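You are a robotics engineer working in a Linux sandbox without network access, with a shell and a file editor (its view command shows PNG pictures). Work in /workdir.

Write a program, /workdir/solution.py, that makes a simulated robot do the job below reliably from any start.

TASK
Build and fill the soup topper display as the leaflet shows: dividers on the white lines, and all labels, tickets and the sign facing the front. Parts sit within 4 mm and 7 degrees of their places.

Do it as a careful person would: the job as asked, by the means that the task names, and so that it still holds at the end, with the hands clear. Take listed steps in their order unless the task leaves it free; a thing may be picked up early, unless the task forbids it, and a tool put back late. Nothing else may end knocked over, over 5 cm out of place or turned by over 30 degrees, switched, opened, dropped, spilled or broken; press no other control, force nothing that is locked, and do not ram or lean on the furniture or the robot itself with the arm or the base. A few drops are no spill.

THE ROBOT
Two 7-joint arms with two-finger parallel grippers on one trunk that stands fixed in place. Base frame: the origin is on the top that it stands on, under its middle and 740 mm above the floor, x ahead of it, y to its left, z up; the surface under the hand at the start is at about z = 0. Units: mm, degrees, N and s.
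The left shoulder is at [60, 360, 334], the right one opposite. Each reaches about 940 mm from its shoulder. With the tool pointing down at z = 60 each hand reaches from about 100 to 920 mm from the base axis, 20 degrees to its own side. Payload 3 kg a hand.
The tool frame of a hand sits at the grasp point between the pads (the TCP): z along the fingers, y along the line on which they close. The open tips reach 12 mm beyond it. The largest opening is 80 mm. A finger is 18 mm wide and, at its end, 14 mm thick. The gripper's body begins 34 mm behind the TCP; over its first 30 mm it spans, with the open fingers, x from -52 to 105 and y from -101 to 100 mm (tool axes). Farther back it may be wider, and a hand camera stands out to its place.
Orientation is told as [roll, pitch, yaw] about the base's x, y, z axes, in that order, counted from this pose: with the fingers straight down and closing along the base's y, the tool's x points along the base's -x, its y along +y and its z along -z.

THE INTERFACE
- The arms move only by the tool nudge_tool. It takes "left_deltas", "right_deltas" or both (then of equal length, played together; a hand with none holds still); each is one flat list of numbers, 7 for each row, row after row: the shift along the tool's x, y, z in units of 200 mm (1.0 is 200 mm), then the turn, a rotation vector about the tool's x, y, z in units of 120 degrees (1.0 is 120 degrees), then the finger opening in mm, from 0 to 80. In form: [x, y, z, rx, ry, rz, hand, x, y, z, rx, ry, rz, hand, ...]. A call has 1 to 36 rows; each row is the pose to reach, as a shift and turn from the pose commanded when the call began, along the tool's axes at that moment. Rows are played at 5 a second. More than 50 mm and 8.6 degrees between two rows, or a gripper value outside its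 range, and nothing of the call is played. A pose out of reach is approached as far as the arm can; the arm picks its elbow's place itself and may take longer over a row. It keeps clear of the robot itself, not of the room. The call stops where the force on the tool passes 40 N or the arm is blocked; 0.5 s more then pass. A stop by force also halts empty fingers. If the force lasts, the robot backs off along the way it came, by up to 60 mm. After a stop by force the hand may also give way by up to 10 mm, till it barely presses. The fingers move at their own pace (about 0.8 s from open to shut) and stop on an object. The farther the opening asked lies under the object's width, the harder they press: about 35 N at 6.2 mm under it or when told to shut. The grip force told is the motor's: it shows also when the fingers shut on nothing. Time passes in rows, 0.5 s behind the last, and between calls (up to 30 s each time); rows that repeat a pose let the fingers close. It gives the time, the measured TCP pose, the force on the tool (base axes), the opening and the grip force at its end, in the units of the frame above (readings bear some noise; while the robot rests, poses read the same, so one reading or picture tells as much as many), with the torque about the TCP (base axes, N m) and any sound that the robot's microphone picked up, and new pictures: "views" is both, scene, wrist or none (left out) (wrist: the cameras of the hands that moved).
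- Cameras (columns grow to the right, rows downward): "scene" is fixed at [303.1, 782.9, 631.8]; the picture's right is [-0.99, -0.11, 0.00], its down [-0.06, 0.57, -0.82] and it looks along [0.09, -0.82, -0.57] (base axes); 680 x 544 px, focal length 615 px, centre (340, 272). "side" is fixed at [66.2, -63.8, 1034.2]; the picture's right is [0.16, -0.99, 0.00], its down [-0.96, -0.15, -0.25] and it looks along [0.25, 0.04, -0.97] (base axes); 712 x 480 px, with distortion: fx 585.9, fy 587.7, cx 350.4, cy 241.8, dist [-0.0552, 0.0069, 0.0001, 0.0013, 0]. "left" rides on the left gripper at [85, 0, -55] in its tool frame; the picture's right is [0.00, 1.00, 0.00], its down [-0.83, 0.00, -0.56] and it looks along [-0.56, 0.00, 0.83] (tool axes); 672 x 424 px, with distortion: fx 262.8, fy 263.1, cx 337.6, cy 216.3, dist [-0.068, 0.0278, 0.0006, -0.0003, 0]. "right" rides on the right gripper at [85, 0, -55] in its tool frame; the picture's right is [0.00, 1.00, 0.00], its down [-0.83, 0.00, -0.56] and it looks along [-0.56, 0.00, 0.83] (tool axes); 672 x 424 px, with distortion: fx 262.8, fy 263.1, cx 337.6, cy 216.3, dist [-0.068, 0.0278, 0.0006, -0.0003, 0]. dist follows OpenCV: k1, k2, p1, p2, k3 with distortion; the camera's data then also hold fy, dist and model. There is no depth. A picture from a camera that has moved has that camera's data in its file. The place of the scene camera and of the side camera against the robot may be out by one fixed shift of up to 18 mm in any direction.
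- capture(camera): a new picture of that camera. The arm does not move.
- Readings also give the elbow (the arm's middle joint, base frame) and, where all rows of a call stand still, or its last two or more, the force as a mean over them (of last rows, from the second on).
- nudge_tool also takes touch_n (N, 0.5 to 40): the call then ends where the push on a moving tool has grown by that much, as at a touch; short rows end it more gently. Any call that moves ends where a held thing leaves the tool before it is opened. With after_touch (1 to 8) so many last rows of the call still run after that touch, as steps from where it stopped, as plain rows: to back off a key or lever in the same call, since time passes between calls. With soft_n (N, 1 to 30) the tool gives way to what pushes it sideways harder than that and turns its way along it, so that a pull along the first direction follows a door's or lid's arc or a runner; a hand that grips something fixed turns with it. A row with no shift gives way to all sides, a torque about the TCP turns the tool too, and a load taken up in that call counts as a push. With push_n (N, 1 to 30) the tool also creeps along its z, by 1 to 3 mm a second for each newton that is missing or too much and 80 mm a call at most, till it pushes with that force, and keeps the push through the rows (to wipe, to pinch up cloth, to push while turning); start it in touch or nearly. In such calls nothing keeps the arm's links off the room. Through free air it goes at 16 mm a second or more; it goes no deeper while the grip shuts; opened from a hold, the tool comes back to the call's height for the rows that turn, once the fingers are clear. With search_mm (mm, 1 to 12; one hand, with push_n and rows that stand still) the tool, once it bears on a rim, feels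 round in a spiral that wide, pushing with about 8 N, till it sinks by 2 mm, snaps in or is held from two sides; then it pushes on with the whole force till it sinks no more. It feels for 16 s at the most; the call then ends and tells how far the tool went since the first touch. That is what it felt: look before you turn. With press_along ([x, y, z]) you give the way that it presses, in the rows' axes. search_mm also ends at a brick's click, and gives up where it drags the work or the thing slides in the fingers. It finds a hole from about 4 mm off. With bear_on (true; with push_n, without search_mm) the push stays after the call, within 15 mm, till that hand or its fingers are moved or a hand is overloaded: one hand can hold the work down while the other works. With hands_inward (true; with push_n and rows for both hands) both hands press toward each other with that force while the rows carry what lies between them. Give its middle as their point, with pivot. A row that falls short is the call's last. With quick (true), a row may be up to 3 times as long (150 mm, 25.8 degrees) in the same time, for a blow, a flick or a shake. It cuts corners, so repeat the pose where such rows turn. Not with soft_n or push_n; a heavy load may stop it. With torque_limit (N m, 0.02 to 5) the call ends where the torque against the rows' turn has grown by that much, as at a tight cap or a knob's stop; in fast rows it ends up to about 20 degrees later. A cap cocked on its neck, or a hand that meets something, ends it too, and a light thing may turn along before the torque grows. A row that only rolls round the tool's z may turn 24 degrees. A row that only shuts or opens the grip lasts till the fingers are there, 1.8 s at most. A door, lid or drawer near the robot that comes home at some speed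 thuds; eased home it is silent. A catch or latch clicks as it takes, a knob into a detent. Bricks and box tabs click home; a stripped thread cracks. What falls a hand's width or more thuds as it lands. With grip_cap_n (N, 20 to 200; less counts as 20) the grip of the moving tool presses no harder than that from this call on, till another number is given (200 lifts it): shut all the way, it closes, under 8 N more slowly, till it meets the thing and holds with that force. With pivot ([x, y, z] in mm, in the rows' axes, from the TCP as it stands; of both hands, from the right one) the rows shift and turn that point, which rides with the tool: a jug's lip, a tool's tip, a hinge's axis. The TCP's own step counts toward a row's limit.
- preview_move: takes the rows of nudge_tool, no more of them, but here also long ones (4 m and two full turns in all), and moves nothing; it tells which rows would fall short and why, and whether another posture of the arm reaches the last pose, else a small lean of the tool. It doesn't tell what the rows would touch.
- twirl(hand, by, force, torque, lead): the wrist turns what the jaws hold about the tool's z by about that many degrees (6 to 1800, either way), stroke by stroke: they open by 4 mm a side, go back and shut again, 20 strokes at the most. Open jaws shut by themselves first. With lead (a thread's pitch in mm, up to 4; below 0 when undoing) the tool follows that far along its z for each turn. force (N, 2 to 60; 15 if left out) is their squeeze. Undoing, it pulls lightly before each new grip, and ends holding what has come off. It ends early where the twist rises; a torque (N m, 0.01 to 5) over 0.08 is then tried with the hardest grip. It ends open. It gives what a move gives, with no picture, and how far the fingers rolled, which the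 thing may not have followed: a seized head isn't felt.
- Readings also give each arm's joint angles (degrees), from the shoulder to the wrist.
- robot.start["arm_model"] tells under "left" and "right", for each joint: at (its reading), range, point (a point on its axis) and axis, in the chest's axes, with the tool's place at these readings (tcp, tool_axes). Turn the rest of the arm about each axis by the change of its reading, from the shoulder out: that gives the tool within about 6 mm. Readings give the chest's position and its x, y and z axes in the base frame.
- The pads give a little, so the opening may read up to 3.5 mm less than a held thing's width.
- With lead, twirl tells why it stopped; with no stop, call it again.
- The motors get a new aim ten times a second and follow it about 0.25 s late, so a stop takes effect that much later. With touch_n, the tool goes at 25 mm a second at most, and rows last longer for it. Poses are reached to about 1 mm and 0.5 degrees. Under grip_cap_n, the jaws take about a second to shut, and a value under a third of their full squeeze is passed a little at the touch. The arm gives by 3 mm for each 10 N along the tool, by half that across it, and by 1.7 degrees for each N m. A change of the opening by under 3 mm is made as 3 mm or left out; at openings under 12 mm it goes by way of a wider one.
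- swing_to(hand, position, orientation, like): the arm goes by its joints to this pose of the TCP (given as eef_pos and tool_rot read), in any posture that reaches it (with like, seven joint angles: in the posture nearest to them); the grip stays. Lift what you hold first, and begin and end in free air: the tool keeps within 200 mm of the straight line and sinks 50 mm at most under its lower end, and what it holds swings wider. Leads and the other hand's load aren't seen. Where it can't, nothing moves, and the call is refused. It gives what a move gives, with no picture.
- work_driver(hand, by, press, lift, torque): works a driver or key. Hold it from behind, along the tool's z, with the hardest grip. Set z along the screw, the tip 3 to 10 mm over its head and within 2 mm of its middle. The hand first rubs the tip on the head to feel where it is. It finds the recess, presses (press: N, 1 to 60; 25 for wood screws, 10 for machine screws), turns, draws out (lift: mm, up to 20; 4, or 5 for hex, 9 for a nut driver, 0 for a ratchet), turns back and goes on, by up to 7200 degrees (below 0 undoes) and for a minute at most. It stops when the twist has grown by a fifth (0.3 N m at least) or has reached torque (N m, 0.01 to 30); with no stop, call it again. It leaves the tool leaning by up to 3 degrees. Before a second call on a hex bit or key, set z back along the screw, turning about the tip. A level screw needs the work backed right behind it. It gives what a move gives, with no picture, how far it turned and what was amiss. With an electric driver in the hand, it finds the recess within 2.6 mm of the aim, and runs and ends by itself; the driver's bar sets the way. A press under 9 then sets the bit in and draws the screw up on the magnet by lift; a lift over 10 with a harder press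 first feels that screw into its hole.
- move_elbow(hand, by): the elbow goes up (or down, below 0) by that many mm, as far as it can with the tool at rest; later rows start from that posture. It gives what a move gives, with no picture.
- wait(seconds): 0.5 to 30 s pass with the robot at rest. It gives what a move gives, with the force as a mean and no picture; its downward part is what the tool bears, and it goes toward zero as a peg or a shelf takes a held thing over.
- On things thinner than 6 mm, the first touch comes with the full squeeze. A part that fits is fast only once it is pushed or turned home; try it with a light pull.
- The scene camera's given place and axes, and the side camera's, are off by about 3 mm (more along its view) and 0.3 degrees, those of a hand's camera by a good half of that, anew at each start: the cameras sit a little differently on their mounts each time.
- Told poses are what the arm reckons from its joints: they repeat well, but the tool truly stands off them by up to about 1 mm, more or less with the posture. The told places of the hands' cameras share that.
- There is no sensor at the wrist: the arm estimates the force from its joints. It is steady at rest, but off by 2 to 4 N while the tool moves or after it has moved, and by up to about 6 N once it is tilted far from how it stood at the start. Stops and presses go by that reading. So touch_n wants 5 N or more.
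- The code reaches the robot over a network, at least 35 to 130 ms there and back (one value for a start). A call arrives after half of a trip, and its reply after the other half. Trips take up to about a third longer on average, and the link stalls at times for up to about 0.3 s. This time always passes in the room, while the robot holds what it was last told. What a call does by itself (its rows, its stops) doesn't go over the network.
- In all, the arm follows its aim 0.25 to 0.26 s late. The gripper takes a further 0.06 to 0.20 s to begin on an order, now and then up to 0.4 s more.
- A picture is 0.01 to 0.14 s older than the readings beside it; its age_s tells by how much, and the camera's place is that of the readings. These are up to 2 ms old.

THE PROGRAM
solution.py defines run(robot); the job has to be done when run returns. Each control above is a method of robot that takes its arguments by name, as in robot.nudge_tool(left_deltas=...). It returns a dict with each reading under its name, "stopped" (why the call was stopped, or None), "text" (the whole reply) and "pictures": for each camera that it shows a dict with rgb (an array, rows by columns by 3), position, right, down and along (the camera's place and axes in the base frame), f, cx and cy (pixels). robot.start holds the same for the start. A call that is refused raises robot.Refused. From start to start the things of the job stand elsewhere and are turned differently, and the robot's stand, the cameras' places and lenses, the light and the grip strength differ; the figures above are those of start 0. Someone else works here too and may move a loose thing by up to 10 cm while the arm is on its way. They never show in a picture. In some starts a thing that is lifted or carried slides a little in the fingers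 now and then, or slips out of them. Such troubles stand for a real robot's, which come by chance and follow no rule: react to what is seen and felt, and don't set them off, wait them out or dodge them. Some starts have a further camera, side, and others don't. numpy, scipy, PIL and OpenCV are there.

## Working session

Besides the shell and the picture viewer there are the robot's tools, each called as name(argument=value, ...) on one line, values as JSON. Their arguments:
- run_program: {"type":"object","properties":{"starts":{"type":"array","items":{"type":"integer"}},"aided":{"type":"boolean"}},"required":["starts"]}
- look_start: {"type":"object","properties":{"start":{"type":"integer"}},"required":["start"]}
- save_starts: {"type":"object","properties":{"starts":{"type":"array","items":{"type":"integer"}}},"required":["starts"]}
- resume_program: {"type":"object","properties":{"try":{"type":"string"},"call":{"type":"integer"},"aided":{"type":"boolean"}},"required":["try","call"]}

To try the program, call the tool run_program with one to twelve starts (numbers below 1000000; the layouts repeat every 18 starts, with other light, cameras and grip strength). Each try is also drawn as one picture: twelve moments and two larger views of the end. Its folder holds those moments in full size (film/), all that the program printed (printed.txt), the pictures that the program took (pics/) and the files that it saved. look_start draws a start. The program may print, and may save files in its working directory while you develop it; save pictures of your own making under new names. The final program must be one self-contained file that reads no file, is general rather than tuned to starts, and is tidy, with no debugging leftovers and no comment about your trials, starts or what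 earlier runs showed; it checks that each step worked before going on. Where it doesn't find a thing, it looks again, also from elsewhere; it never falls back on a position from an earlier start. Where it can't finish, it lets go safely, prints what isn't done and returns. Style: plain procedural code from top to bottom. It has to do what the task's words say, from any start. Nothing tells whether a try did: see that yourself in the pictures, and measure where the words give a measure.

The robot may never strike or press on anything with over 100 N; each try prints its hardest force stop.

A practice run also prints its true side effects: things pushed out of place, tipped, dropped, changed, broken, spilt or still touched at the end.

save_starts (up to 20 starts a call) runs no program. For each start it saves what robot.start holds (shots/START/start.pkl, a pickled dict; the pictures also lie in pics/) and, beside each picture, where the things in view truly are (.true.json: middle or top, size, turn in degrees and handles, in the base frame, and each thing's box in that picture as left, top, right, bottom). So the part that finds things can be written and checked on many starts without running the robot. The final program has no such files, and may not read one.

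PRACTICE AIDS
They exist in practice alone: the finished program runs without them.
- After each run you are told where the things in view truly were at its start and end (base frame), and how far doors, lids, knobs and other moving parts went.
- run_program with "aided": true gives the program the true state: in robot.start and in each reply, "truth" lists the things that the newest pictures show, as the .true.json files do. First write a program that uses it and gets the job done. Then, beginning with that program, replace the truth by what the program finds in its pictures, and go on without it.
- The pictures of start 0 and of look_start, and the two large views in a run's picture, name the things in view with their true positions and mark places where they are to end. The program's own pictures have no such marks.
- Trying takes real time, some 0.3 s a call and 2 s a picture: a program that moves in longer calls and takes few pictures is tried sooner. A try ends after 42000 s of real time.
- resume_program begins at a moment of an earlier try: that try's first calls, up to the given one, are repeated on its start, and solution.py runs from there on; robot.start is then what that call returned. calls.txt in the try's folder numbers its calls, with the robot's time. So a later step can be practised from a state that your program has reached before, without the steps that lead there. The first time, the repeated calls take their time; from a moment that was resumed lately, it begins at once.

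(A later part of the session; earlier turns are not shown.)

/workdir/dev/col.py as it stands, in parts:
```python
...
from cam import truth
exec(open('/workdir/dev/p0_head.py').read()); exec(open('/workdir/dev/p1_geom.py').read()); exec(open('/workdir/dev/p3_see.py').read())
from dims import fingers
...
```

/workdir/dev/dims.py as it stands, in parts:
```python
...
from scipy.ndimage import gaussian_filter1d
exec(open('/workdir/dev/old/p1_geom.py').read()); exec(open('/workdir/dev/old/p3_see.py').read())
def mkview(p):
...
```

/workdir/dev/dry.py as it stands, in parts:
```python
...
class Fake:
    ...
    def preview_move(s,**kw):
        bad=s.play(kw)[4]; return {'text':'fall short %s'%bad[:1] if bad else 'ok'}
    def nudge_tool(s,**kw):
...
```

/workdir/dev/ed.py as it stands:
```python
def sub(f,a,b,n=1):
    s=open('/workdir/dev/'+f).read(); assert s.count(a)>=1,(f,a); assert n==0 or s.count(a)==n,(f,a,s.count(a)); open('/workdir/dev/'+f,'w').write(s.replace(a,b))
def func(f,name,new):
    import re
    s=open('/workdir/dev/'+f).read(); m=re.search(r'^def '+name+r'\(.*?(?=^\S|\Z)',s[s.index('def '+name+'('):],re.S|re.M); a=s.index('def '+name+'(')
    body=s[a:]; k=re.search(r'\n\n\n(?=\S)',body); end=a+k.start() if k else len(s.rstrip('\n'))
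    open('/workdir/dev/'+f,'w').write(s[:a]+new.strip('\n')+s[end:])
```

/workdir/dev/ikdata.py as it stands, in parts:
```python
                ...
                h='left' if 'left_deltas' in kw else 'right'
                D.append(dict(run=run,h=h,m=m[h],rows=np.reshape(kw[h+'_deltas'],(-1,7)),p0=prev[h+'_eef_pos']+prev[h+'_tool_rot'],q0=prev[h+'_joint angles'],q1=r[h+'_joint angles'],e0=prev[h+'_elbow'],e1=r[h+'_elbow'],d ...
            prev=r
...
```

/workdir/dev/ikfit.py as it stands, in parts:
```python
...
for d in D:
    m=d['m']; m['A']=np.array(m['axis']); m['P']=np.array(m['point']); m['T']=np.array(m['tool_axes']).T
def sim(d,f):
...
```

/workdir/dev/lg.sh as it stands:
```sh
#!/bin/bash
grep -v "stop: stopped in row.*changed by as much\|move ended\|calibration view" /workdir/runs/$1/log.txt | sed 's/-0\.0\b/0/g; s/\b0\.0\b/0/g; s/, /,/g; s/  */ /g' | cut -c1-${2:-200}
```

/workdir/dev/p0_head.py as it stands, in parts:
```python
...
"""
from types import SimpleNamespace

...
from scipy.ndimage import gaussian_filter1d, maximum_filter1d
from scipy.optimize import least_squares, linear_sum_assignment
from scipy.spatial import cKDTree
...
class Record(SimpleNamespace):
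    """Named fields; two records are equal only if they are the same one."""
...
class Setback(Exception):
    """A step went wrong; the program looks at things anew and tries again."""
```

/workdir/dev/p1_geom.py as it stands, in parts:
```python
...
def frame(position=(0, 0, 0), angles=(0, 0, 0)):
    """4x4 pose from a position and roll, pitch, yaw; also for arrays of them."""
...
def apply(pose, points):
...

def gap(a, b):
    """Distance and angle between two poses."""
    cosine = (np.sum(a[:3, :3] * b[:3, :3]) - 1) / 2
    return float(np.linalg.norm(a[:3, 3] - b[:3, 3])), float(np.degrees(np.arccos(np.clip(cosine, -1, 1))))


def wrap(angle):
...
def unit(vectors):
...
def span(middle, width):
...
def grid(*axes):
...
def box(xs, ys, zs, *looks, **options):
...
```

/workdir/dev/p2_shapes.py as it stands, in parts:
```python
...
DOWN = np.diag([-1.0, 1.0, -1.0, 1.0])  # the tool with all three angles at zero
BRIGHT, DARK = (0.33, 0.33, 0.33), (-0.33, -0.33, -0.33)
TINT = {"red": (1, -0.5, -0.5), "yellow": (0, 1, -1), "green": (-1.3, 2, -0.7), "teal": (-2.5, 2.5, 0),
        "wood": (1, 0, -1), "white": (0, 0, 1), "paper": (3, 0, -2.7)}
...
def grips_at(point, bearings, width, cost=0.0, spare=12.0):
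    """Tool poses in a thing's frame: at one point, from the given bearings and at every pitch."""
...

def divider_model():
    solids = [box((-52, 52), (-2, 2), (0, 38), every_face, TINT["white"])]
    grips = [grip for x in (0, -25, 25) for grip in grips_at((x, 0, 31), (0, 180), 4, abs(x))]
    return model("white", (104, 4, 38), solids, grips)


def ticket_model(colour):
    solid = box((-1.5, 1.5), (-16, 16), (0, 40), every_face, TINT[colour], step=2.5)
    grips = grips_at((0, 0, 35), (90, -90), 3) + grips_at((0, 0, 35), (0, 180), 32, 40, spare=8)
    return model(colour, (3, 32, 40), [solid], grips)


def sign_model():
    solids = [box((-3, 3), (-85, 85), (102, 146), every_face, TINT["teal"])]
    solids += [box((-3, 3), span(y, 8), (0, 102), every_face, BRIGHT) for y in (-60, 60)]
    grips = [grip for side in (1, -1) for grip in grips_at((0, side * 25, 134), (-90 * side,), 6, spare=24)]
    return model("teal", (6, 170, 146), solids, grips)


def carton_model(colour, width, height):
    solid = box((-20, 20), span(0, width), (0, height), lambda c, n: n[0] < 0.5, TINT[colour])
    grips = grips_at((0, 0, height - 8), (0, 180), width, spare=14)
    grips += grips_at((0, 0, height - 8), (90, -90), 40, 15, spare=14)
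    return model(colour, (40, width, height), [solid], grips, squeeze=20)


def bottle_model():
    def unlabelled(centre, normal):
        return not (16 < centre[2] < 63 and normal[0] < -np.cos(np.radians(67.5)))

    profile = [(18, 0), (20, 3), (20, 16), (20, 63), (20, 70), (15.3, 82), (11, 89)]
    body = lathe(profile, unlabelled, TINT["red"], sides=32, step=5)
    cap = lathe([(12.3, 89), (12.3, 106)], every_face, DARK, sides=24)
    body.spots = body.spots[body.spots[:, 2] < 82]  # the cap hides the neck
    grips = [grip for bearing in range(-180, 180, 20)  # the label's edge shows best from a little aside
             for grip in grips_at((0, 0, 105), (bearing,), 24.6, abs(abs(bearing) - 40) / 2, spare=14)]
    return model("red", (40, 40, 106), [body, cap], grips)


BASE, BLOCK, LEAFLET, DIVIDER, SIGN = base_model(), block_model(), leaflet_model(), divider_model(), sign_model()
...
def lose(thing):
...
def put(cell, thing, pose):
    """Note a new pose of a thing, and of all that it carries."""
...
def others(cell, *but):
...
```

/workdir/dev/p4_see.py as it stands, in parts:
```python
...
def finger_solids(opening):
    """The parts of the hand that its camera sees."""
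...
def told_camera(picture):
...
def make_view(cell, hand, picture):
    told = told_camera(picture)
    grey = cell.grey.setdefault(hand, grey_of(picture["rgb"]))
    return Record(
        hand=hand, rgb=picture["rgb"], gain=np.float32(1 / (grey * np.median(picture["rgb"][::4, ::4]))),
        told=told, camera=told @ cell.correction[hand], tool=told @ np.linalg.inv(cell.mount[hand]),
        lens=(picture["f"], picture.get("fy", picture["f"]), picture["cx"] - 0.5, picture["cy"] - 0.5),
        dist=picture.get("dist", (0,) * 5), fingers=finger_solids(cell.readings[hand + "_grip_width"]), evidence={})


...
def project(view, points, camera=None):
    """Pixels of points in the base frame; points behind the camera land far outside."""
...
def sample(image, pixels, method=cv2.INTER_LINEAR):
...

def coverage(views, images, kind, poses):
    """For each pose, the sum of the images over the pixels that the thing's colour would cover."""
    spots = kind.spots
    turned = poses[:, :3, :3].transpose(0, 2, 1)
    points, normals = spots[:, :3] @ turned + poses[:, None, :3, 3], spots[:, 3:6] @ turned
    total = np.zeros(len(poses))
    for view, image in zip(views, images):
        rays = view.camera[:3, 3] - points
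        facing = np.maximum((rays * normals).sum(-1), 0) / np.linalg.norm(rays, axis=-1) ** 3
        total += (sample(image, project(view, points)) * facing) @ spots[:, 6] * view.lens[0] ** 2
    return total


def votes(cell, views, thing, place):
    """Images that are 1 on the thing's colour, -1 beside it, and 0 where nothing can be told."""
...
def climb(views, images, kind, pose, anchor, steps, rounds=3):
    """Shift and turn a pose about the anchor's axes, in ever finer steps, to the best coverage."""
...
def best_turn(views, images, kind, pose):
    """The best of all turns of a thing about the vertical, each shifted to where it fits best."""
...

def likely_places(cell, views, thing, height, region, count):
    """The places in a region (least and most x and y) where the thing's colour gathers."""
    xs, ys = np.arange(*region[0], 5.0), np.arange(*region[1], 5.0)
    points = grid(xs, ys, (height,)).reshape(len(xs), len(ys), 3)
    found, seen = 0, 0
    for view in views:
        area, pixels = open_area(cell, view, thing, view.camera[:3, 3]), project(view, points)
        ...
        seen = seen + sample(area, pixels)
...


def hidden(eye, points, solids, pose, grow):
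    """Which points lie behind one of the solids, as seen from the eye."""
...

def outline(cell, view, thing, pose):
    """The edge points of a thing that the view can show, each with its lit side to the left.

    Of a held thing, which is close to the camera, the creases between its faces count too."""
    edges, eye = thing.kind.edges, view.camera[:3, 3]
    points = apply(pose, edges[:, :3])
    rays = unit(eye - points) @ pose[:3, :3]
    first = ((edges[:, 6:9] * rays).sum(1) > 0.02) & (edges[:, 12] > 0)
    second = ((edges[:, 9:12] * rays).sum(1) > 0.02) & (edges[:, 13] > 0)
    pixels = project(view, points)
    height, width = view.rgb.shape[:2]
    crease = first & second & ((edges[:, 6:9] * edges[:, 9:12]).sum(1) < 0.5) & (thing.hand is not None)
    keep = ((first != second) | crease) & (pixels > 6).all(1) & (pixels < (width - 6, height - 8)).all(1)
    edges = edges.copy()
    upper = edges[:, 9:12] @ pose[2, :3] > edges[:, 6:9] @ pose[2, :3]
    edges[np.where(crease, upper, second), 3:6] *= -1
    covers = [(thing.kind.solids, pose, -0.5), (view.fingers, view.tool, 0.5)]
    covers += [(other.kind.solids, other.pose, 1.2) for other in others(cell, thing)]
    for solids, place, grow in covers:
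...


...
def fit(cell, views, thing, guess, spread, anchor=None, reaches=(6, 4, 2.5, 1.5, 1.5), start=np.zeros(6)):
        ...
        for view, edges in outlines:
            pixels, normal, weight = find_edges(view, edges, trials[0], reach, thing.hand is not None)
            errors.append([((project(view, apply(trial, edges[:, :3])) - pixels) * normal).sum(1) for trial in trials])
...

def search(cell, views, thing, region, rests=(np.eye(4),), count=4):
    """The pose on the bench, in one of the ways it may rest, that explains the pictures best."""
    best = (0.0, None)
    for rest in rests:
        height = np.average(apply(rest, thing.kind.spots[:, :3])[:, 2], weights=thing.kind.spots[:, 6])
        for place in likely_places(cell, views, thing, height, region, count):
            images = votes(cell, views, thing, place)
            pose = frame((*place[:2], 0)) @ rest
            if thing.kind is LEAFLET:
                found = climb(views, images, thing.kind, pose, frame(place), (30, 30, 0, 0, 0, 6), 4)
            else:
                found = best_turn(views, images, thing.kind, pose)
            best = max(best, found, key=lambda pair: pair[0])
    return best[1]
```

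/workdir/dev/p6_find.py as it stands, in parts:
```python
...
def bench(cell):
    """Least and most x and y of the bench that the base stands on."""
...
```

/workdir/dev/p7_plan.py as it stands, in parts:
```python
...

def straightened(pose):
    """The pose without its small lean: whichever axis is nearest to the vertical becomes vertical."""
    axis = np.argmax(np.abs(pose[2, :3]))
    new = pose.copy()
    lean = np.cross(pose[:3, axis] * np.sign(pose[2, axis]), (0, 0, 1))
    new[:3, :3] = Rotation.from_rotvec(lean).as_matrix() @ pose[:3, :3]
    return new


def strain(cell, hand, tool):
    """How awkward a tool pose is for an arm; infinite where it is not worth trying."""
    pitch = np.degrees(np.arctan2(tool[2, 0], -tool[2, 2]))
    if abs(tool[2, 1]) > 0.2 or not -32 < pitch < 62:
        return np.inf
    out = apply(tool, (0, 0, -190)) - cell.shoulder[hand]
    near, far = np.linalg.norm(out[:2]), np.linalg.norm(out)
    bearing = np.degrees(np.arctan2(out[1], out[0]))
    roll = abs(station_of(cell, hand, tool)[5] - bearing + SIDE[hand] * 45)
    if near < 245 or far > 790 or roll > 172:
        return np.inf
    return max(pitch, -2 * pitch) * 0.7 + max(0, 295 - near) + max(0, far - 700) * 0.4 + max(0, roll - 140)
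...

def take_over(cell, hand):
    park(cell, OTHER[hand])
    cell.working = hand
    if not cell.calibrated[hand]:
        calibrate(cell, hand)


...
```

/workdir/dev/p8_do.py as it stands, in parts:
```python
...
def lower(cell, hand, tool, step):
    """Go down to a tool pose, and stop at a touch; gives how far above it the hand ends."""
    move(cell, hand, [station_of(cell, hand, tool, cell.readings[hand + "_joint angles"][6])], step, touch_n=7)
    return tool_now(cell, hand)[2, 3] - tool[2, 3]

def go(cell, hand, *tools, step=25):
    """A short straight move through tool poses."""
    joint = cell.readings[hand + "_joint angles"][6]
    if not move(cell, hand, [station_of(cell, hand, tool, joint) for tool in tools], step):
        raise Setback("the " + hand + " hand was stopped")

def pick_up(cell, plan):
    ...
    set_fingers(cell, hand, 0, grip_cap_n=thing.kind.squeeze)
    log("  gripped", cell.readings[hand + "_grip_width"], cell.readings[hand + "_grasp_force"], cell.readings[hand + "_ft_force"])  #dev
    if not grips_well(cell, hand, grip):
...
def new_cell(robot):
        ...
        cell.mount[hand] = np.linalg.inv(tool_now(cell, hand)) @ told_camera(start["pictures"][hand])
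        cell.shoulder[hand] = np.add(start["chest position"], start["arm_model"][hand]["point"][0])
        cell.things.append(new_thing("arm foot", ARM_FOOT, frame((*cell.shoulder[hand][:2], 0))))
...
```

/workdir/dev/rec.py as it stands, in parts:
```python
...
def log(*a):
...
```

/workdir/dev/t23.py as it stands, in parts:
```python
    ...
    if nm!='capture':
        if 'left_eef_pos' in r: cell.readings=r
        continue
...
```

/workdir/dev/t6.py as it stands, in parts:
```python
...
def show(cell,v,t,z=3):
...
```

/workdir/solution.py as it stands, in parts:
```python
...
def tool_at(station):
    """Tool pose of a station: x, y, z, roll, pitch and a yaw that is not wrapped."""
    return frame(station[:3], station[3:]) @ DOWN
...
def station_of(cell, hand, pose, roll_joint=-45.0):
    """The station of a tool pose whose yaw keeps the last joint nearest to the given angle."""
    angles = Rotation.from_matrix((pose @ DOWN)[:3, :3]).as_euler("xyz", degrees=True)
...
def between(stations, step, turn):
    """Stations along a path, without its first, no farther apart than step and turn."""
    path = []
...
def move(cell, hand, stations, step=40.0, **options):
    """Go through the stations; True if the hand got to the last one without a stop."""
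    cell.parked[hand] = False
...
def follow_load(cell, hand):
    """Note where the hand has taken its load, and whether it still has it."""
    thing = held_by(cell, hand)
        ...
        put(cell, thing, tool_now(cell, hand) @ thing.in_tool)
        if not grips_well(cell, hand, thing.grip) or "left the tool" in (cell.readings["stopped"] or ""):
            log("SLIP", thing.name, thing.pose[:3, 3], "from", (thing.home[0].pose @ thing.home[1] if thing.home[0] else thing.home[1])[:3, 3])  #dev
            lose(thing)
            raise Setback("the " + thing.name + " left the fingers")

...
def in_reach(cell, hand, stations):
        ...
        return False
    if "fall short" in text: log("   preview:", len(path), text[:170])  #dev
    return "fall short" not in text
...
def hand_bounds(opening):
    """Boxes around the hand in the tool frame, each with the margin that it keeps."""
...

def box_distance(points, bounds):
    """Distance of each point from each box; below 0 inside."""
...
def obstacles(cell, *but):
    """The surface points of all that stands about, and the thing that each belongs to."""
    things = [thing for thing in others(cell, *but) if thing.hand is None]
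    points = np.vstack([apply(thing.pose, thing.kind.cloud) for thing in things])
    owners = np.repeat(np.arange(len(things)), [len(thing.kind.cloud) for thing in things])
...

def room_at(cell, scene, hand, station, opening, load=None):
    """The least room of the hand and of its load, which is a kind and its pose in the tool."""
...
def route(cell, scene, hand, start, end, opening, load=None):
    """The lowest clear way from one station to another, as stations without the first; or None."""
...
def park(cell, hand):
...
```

```bash
cd /workdir/dev && mkdir -p old/v012 && cp p[0-9]_*.py old/v012/ && python3 - <<'EOF'
from ed import *
import re
# tidy the indentation left by an earlier rename
for f in ('p1_geom.py','p2_shapes.py','p8_do.py'):
    s=open(f).read(); s=re.sub(r'\n {27}(?=edges=|solids=|opening=|calibrated=|grey=)',lambda m:'\n'+' '*18,s); open(f,'w').write(s)
sub('p0_head.py','from scipy.optimize import least_squares, linear_sum_assignment','from scipy.optimize import linear_sum_assignment')
sub('p1_geom.py','''def gap(a, b):''','''def straightened(pose):
    """The pose without its lean: whichever axis is nearest to the vertical becomes vertical."""
    axis = np.argmax(np.abs(pose[2, :3]))
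    new = pose.copy()
    turn = Rotation.align_vectors([(0, 0, np.sign(pose[2, axis]))], [pose[:3, axis]])[0]
    new[:3, :3] = turn.as_matrix() @ pose[:3, :3]
    return new


def is_upright(pose):
    return pose[2, 2] > np.cos(np.radians(6))


def from_axes(position, y, z):
    pose = frame(position)
    pose[:3, :3] = np.c_[np.cross(y, z), y, z]
    return pose


def gap(a, b):''')
func('p2_shapes.py','model','''
def model(colour, size, solids, grips=(), pinches=(), prints=(), squeeze=200):
    """A kind of thing. Its first solid is the one that shows its colour.

    grips are for when it stands; pinches (a point and an axis) tell where it can be held when it has
    fallen. prints holds the ink on its front and on its back: half width, bottom and top of each
    patch as shares of the face, and how dense it is."""
    edges = np.vstack([solid.edges for solid in solids])
    spots = np.random.default_rng(0).permutation(solids[0].spots[solids[0].spots[:, 7] > 0])
    spots[:, 6] *= max(1, len(spots) / 600)
    cloud = np.vstack([edges[:, :3]] + [np.r_[solid.corners, solid.spots[:, :3]] for solid in solids])
    cloud = cloud[np.unique(np.round(cloud / 3), axis=0, return_index=True)[1]]
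    bounds = np.array([np.c_[solid.corners.min(0), solid.corners.max(0)].ravel() for solid in solids])
    return Record(colour=colour, size=np.array(size, float), middle=np.array([0, 0, size[2] / 2]),
                  heart=bounds[0].reshape(3, 2).mean(1), solids=solids, bounds=bounds, cloud=cloud,
                  spots=spots[:600], edges=edges[edges[:, 12:14].any(1)],
                  grips=grips, pinches=pinches, prints=prints, squeeze=squeeze)
''')
func('p2_shapes.py','divider_model','''
def divider_model():
    solids = [box((-52, 52), (-2, 2), (0, 38), every_face, TINT["white"])]
    grips = [grip for x in (0, -25, 25) for grip in grips_at((x, 0, 31), (0, 180), 4, abs(x))]
    pinches = [((x, 0, 19), (0, 0, 1), 38) for x in (-38, 38, -20, 20, 0)]
    pinches += [((x, 0, z), (0, 1, 0), 4) for x in (0, -40, 40) for z in (7, 31)]
    return model("white", (104, 4, 38), solids, grips, pinches)
''')
func('p2_shapes.py','ticket_model','''
def ticket_model(colour):
    solid = box((-1.5, 1.5), (-16, 16), (0, 40), every_face, TINT[colour], step=2.5)
    grips = grips_at((0, 0, 35), (90, -90), 3) + grips_at((0, 0, 35), (0, 180), 32, 40, spare=8)
    pinches = [((0, 0, z), (0, 1, 0), 32) for z in (12, 20)] + [((0, 0, z), (1, 0, 0), 3) for z in (35, 5)]
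    pinches += [((0, y, 20), (1, 0, 0), 3) for y in (-11, 11)]
    prints = ([(0.44, 0.34, 0.63, 0.8), (0.3, 0.69, 0.79, 0.4), (0.3, 0.86, 0.96, 0.4)], [])
    return model(colour, (3, 32, 40), [solid], grips, pinches, prints)
''')
func('p2_shapes.py','sign_model','''
def sign_model():
    solids = [box((-3, 3), (-85, 85), (102, 146), every_face, TINT["teal"])]
    solids += [box((-3, 3), span(y, 8), (0, 102), every_face, BRIGHT) for y in (-60, 60)]
    grips = [grip for side in (1, -1) for grip in grips_at((0, side * 25, 134), (-90 * side,), 6, spare=24)]
    pinches = [((0, y, 124), (0, 0, 1), 44) for y in (-38, 38, 0)]
    pinches += [((0, y, z), (1, 0, 0), 6) for y, z in ((-25, 134), (25, 134), (-73, 124), (73, 124))]
    return model("teal", (6, 170, 146), solids, grips, pinches, ([(0.44, 0.3, 0.7, 0.5)], []))
''')
func('p2_shapes.py','carton_model','''
def carton_model(colour, width, height):
    solid = box((-20, 20), span(0, width), (0, height), lambda c, n: n[0] < 0.5, TINT[colour])
    grips = grips_at((0, 0, height - 8), (0, 180), width, spare=14)
    grips += grips_at((0, 0, height - 8), (90, -90), 40, 15, spare=14)
    pinches = [((0, 0, z), axis, across) for z in (height - 14, height / 2, 14)
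               for axis, across in (((1, 0, 0), 40), ((0, 1, 0), width))]
    front = [(0.36, 0.88, 0.94, 0.3), (0.27, 0.7, 0.81, 0.6), (0.32, 0.53, 0.65, 0.6), (0.14, 0.34, 0.45, 0.25),
             (0.2, 0.23, 0.33, 0.9)]
    back = [(0.42, 0.4, 0.95, 0.1), (0.34, 0.11, 0.29, 0.45)]
    return model(colour, (40, width, height), [solid], grips, pinches, (front, back), squeeze=20)
''')
sub('p2_shapes.py','''    return model("red", (40, 40, 106), [body, cap], grips)
''','''    turns = np.radians(np.arange(0, 180, 15))
    pinches = [((0, 0, z), (np.cos(turn), np.sin(turn), 0), across)
               for z, across in ((97, 24.6), (55, 40), (25, 40)) for turn in turns]
    return model("red", (40, 40, 106), [body, cap], grips, pinches)


def pad_edges(opening):
    """Edges of the dark finger pads that the hand's camera sees, in the tool frame, as loft gives edges."""
    lines = (((9.2, 2, 8.8), (9.2, 7.5, 8.8)), ((9.2, 9, 7.3), (9.2, 9, -4.7)),
             ((7.2, 7.9, -6.15), (-6, 7.9, -6.15)), ((-8, 6.9, -6.15), (-8, 2, -6.15)))
    rows = []
    for side in (1, -1):
        for start, end in (np.array(lines) + (0, opening / 2, 0)) * (1, side, 1):
            rows += [[*point, *unit(start - end) * side, 1, 0, -1, 0, 0, 0, 1, 0, *DARK, 1]
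                     for point in np.linspace(start, end, 6)]
    return np.array(rows)
''')
EOF
cat > p3_move.py <<'EOF'
# ---------------------------------------------------------------- moving the arms

SIDE = {"left": 1, "right": -1}
OTHER = {"left": "right", "right": "left"}


def tool_at(station):
    """Tool pose of a station: x, y, z, roll, pitch and a yaw that is not wrapped."""
    return frame(station[:3], station[3:]) @ DOWN


def tool_now(cell, hand):
    return tool_at([*cell.readings[hand + "_eef_pos"], *cell.readings[hand + "_tool_rot"]])


def joints_now(cell, hand):
    return np.array(cell.readings[hand + "_joint angles"])


def station_of(cell, hand, pose, roll_joint=-45.0):
    """The station of a tool pose whose yaw keeps the last joint nearest to the given angle."""
    angles = Rotation.from_matrix((pose @ DOWN)[:3, :3]).as_euler("xyz", degrees=True)
    outward = apply(pose, (0, 0, -200)) - cell.shoulder[hand]
    middle = np.degrees(np.arctan2(outward[1], outward[0])) + SIDE[hand] * roll_joint
    return np.r_[pose[:3, 3], angles[:2], middle + wrap(angles[2] - middle)]


def station_now(cell, hand):
    return station_of(cell, hand, tool_now(cell, hand), joints_now(cell, hand)[6])


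def between(stations, step, turn):
    """Stations along a path, without its first, no farther apart than step and turn."""
    path = []
    for a, b in zip(stations, stations[1:]):
        change = np.subtract(b, a)
        count = int(max(np.linalg.norm(change[:3]) / step, np.linalg.norm(change[3:]) / turn)) + 1
        path += [a + change * (k + 1) / count for k in range(count)]
    return path


def rows_for(cell, hand, path):
    back = np.linalg.inv(tool_now(cell, hand))
    rows = []
    for station in path:
        local = back @ tool_at(station)
        turn = Rotation.from_matrix(local[:3, :3]).as_rotvec(degrees=True)
        rows += [*local[:3, 3] / 200, *turn / 120, cell.opening[hand]]
    return {hand + "_deltas": [float(value) for value in rows]}


def move(cell, hand, stations, step=40.0, **options):
    """Go through the stations; True if the hand got to the last one without a stop."""
    cell.parked[hand] = False
    path = between([station_now(cell, hand), *stations], step, 7.5)
    path.append(path[-1])
    while path:
        count = len(path) if len(path) <= 22 else 20
        goal = tool_at(path[count - 1])
        leeway = 3 + 0.015 * gap(tool_now(cell, hand), goal)[0]
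        cell.readings = cell.robot.nudge_tool(**rows_for(cell, hand, path[:count]), **options)
        follow_load(cell, hand)
        shift, turn = gap(tool_now(cell, hand), goal)
        if cell.readings["stopped"] or shift > leeway or turn > 2.5:
            log("   move ended", hand, shift, turn, path[count - 1], joints_now(cell, hand), cell.readings[hand + "_ft_force"])  #dev
            return False
        path = path[count:]
    return True


def go(cell, hand, *tools, step=25):
    """A short straight move through tool poses."""
    joint = joints_now(cell, hand)[6]
    if not move(cell, hand, [station_of(cell, hand, tool, joint) for tool in tools], step):
        raise Setback("the " + hand + " hand was stopped")


def feel_to(cell, hand, tool, step):
    """Go to a tool pose, but stop at a touch; gives how far short of it the hand ends."""
    way = unit((tool - tool_now(cell, hand))[:3, 3])
    move(cell, hand, [station_of(cell, hand, tool, joints_now(cell, hand)[6])], step, touch_n=7)
    return (tool - tool_now(cell, hand))[:3, 3] @ way


def held_by(cell, hand):
    return next((thing for thing in cell.things if thing.hand == hand), None)


def grips_well(cell, hand, grip):
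    return max(0.6, grip.width - 5) < cell.readings[hand + "_grip_width"] < grip.width + 3


def follow_load(cell, hand):
    """Note where the hand has taken its load, and whether it still has it."""
    thing = held_by(cell, hand)
    if thing is not None:
        put(cell, thing, tool_now(cell, hand) @ thing.in_tool)
        if not grips_well(cell, hand, thing.grip) or "left the tool" in (cell.readings["stopped"] or ""):
            log("SLIP", thing.name, thing.pose[:3, 3], cell.readings[hand + "_grip_width"])  #dev
            lose(thing)
            raise Setback("the " + thing.name + " left the fingers")


def set_fingers(cell, hand, opening, **options):
    """Open or shut the fingers on the spot."""
    cell.opening[hand] = float(np.clip(opening, 0, 80))
    cell.readings = cell.robot.nudge_tool(**rows_for(cell, hand, [station_now(cell, hand)] * 3), **options)


def arm_model(start, hand):
    """An arm's joints and its tool, as they stand at the start, in the base frame."""
    told, chest = start["arm_model"][hand], frame(start["chest position"])
    chest[:3, :3] = np.transpose(start["chest axes"])
    return Record(at=np.array(told["at"]), limits=np.transpose(told["range"]), points=apply(chest, told["point"]),
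                  axes=unit(told["axis"] @ chest[:3, :3].T), tool=chest @ from_axes(told["tcp"], *told["tool_axes"][1:]))


def arm_pose(arm, angles):
    """The tool's pose at these joint angles, and the axis and the place of each joint."""
    links = np.tile(np.eye(4), (8, 1, 1))
    links[1:, :3, :3] = Rotation.from_rotvec(arm.axes * (angles - arm.at)[:, None], degrees=True).as_matrix()
    links[1:, :3, 3] = arm.points - np.einsum("kij,kj->ki", links[1:, :3, :3], arm.points)
    for k in range(1, 8):
        links[k] = links[k - 1] @ links[k]
    axes, points = [np.einsum("kij,kj->ki", links[:7, :3, :3], part) for part in (arm.axes, arm.points)]
    return links[7] @ arm.tool, axes, points + links[:7, :3, 3]


def arm_follows(cell, hand, stations):
    """Whether the arm, moving its joints as little as it can, gets along a way with its elbow off the wall."""
    arm, angles = cell.arm[hand], joints_now(cell, hand)
    wall = min(bench(cell)[1][0] + 120, cell.readings[hand + "_elbow"][1] - 10)
    for goal in map(tool_at, between([station_now(cell, hand), *stations], 40, 10)):
        for _ in range(2):
            tool, axes, points = arm_pose(arm, angles)
            turn = Rotation.from_matrix(goal[:3, :3] @ tool[:3, :3].T).as_rotvec()
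            error = np.r_[(goal - tool)[:3, 3] / 1000, turn]
            rates = np.c_[np.cross(axes, tool[:3, 3] - points) / 1000, axes].T
            wanted = angles + np.degrees(np.linalg.pinv(rates) @ error)
            rates[:, wanted != np.clip(wanted, *arm.limits)] = 0
            angles = np.clip(angles + np.degrees(np.linalg.pinv(rates) @ error), *arm.limits)
        if points[3, 1] < wall or np.linalg.norm(error[:3]) > 0.02 or np.linalg.norm(turn) > 0.1:
            log("   arm cannot follow", hand, goal[:3, 3], np.int32(angles), points[3, 1])  #dev
            return False
    return True


def in_reach(cell, hand, stations):
    """Whether the arm can go through the stations, by our own reckoning and by the robot's."""
    if not arm_follows(cell, hand, stations):
        return False
    path = between([station_now(cell, hand), *stations], 400.0, 60.0)
    try:
        text = cell.robot.preview_move(**rows_for(cell, hand, path))["text"]
    except cell.robot.Refused:
        return False
    if "fall short" in text: log("   preview:", len(path), text[:170])  #dev
    return "fall short" not in text
EOF
python3 -c "
import scipy; print(scipy.__version__)"
```

```text
1.16.1
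```

```bash
cd /workdir/dev && python3 - <<'EOF'
from ed import *
sub('p4_see.py','''        dist=picture.get("dist", (0,) * 5), fingers=finger_solids(cell.readings[hand + "_grip_width"]), evidence={})''',
'''        dist=picture.get("dist", (0,) * 5), opening=opening, fingers=finger_solids(opening), evidence={})''')
sub('p4_see.py','''    told = told_camera(picture)
''','''    told, opening = told_camera(picture), cell.readings[hand + "_grip_width"]
''')
sub('p4_see.py','''def likely_places(''','''def tumble(views, images, kind, pose, rounds):
    """Shift and turn a pose at random about every axis, ever less, to the best coverage."""
    chance, sizes = np.random.default_rng(1), np.array([4.0, 4, 5, 10, 10, 10])
    for _ in range(rounds):
        moves = chance.normal(size=(40, 6)) * sizes * np.linspace(0, 1.3, 40)[:, None]
        centre = frame(apply(pose, kind.heart))
        poses = centre @ frame(moves[:, :3], moves[:, 3:]) @ np.linalg.inv(centre) @ pose
        scores = coverage(views, images, kind, poses, 200)
        pose, sizes = poses[np.argmax(scores)], sizes * 0.93
    return scores.max(), pose


def likely_places(''')
func('p4_see.py','coverage','''
def coverage(views, images, kind, poses, count=600):
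    """For each pose, the sum of the images over the pixels that the thing's colour would cover."""
    spots = kind.spots[:count]
    turned = poses[:, :3, :3].transpose(0, 2, 1)
    points, normals = spots[:, :3] @ turned + poses[:, None, :3, 3], spots[:, 3:6] @ turned
    total = np.zeros(len(poses))
    for view, image in zip(views, images):
        rays = view.camera[:3, 3] - points
        facing = np.maximum((rays * normals).sum(-1), 0) / np.linalg.norm(rays, axis=-1) ** 3
        total += (sample(image, project(view, points)) * facing) @ spots[:, 6] * view.lens[0] ** 2
    return total * len(kind.spots) / len(spots)
''')
sub('p4_see.py','''def outline(cell, view, thing, pose):''','''def in_sight(cell, view, thing, points):
    """Which points of a thing are in the picture, with nothing else before them."""
    height, width = view.rgb.shape[:2]
    pixels = project(view, points)
    keep = (pixels > 6).all(1) & (pixels < (width - 6, height - 8)).all(1)
    covers = [(view.fingers, view.tool, 0.5)] + [(other.kind.solids, other.pose, 1.2) for other in others(cell, thing)]
    for solids, place, grow in covers:
        keep[keep] = ~hidden(view.camera[:3, 3], points[keep], solids, place, grow)
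    return keep


def print_misfit(cell, views, thing, pose):
    """By how much the ink on a thing's front and back differs from the ink that this pose would show."""
    (x0, x1, y0, y1, z0, z1), error, total = thing.kind.bounds[0], 0.0, 50.0
    across, up = grid(np.linspace(-0.42, 0.42, 22), np.linspace(0.04, 0.96, 40)).T
    for side, patches in zip((-1, 1), thing.kind.prints):
        points = apply(pose, np.c_[np.full(len(up), side * x1), across * (y1 - y0), z0 + up * (z1 - z0)])
        wanted = np.zeros(len(up))
        for half, low, high, density in patches:
            wanted[(np.abs(across) < half) & (up > low) & (up < high)] = density
        for view in views:
            ray = view.camera[:3, 3] - points.mean(0)
            facing = side * pose[:3, 0] @ unit(ray)
            keep = in_sight(cell, view, thing, points)
            if facing > 0.25 and (keep & (wanted == 0)).sum() > 60:
                colours = sample(view.rgb * view.gain, project(view, points[keep])[None])[0]
                plain = np.median(colours[wanted[keep] == 0], 0)
                ink = np.clip(1.5 * np.abs(colours - plain).sum(1) / (plain.sum() + 0.3), 0, 1)
                weight = (facing * 200 / np.linalg.norm(ray)) ** 2
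                error += weight * np.sum((ink - wanted[keep]) ** 2 - (ink - ink.mean()) ** 2)
                total += weight * keep.sum()
    return error / total


def outline(cell, view, thing, pose):''')
func('p4_see.py','outline','''
def outline(cell, view, thing, pose):
    """The edge points of a thing that the view can show, each with its lit side to the left.

    Of a held thing, which is close to the camera, the creases between its faces count too."""
    edges, eye = thing.kind.edges.copy(), view.camera[:3, 3]
    points = apply(pose, edges[:, :3])
    rays = unit(eye - points) @ pose[:3, :3]
    first = ((edges[:, 6:9] * rays).sum(1) > 0.02) & (edges[:, 12] > 0)
    second = ((edges[:, 9:12] * rays).sum(1) > 0.02) & (edges[:, 13] > 0)
    crease = first & second & ((edges[:, 6:9] * edges[:, 9:12]).sum(1) < 0.5) & (thing.hand == view.hand)
    upper = edges[:, 9:12] @ pose[2, :3] > edges[:, 6:9] @ pose[2, :3]
    edges[np.where(crease, upper, second), 3:6] *= -1
    keep = (first != second) | crease
    keep[keep] = ~hidden(eye, points[keep], thing.kind.solids, pose, -0.5)
    keep[keep] = in_sight(cell, view, thing, points[keep])
    return edges[keep]
''')
sub('p4_see.py','reach, thing.hand is not None)','reach, thing.hand == view.hand)')
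s=open('p4_see.py').read()+'''

def search_all_ways(cell, views, thing, region, guesses):
    """The few poses, standing, lying or leaning, in which a thing covers its colour in the pictures best."""
    kind, starts = thing.kind, list(guesses)
    turns = np.tile(np.eye(4), (500, 1, 1))
    turns[:, :3, :3] = Rotation.random(500, 2).as_matrix()
    turns = turns @ frame(-kind.heart)
    for height in (5, 20, 35, 55, 80, 110):
        for place in likely_places(cell, views, thing, height, region, 2):
            poses = frame(place) @ turns
            scores = coverage(views, votes(cell, views, thing, place), kind, poses, 100)
            starts += list(poses[np.argsort(-scores)[:2]])
    for rounds, count in ((8, 8), (30, 3)):
        found = [tumble(views, votes(cell, views, thing, apply(pose, kind.heart)), kind, pose, rounds)
                 for pose in starts]
        starts = [pose for score, pose in sorted(found, key=lambda pair: -pair[0])[:count] if score > 0]
    return starts
'''
open('p4_see.py','w').write(s)
sub('p4_see.py','''def search(cell, views, thing, region, rests=(np.eye(4),), count=4):
    """The pose on the bench, in one of the ways it may rest, that explains the pictures best."""
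    best = (0.0, None)
    for rest in rests:
        height = np.average(apply(rest, thing.kind.spots[:, :3])[:, 2], weights=thing.kind.spots[:, 6])
        for place in likely_places(cell, views, thing, height, region, count):
            images = votes(cell, views, thing, place)
            pose = frame((*place[:2], 0)) @ rest
            if thing.kind is LEAFLET:
                found = climb(views, images, thing.kind, pose, frame(place), (30, 30, 0, 0, 0, 6), 4)
            else:
                found = best_turn(views, images, thing.kind, pose)
            best = max(best, found, key=lambda pair: pair[0])
    return best[1]
''','''def search(cell, views, thing, region, count):
    """The upright pose on the bench that explains the pictures best."""
    best = (0.0, None)
    height = np.average(thing.kind.spots[:, 2], weights=thing.kind.spots[:, 6])
    for place in likely_places(cell, views, thing, height, region, count):
        images, pose = votes(cell, views, thing, place), frame((*place[:2], 0))
        if thing.kind is LEAFLET:
            found = climb(views, images, thing.kind, pose, frame(place), (30, 30, 0, 0, 0, 6), 4)
        else:
            found = best_turn(views, images, thing.kind, pose)
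        best = max(best, found, key=lambda pair: pair[0])
    return best[1]
''')

# ---- room
sub('p5_room.py','''def box_distance(''','''@lru_cache
def hand_model(opening):
    """The hand as a thing, for the other one to keep clear of."""
    return model(None, (160, 200, 300), [box(*row[:6].reshape(3, 2), step=6) for row in hand_bounds(opening)])


def box_distance(''')
sub('p0_head.py','from types import','from functools import lru_cache\nfrom types import')
sub('p5_room.py','''    things = [thing for thing in others(cell, *but) if thing.hand is None]
''','''    things = others(cell, *but)
''')
sub('p5_room.py','''def room_at(cell''','''def hands_clear(still, opening, tool, other_opening):
    """Whether a hand can come straight in to a tool pose, and the still one then draw straight back."""
    bounds, cloud = hand_bounds(other_opening), hand_model(round(opening)).cloud
    for back, other_back in ((0, 0), (0, 20), (0, 45), (20, 0), (45, 0)):
        local = np.linalg.inv(tool @ frame((0, 0, -other_back))) @ still @ frame((0, 0, -back))
        if (box_distance(apply(local, cloud), bounds) - bounds[:, 6]).min() < 2:
            return False
    return True


def room_at(cell''')
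func('p5_room.py','travel','''
def unwind(cell, hand):
    """Bring an empty arm that has wound itself up back to a posture with its elbow up."""
    station, angles = station_now(cell, hand), joints_now(cell, hand)
    if abs(angles[2]) < 20 or held_by(cell, hand):
        return
    scene = obstacles(cell)
    for rise in (0, 40, 80, 120):
        there = station + (0, 0, rise, 0, 0, 0)
        if there[2] > 130 and room_at(cell, scene, hand, there, cell.opening[hand]) >= 25:
            if rise and not move(cell, hand, [there]):
                return
            reach = tool_at(there)[:3, 3] - 200 * tool_at(there)[:3, 2] - cell.shoulder[hand]
            like = [np.degrees(np.arctan2(reach[1], reach[0])), angles[1], 0, angles[3], 0, *angles[5:]]
            with suppress(cell.robot.Refused):
                cell.readings = cell.robot.swing_to(hand=hand, position=cell.readings[hand + "_eef_pos"], like=like,
                                                    orientation=cell.readings[hand + "_tool_rot"])
            log("   unwound", np.int32(angles), np.int32(joints_now(cell, hand)), gap(tool_at(there), tool_now(cell, hand)))  #dev
            return


def way_to(cell, hand, end):
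    """A clear way for the hand, with what it holds, from where it is; or None."""
    unwind(cell, hand)
    thing = held_by(cell, hand)
    opening = max(cell.opening[hand], cell.readings[hand + "_grip_width"])
    return route(cell, obstacles(cell, thing), hand, station_now(cell, hand), np.array(end, float), opening,
                 thing and (thing.kind, thing.in_tool))


def travel(cell, hand, end, check=arm_follows):
    """Take the hand, with what it holds, to a station."""
    way = way_to(cell, hand, end)
    if way is None or not check(cell, hand, way):
        raise NoWay("there is no clear way for the " + hand + " hand")
    if not move(cell, hand, way, step=30 if held_by(cell, hand) else 45):
        raise Setback("the " + hand + " hand was stopped on its way")
''')
sub('p0_head.py','from functools import','from contextlib import suppress\nfrom functools import')
s=open('p0_head.py').read()+'''

class NoWay(Setback):
    """A hand cannot get to a place; nothing has moved."""
'''
open('p0_head.py','w').write(s)
s=open('p5_room.py').read()+'''

def take_over(cell, hand):
    park(cell, OTHER[hand])
    cell.working = hand
'''
open('p5_room.py','w').write(s)
EOF
```

```text
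(no output)
```

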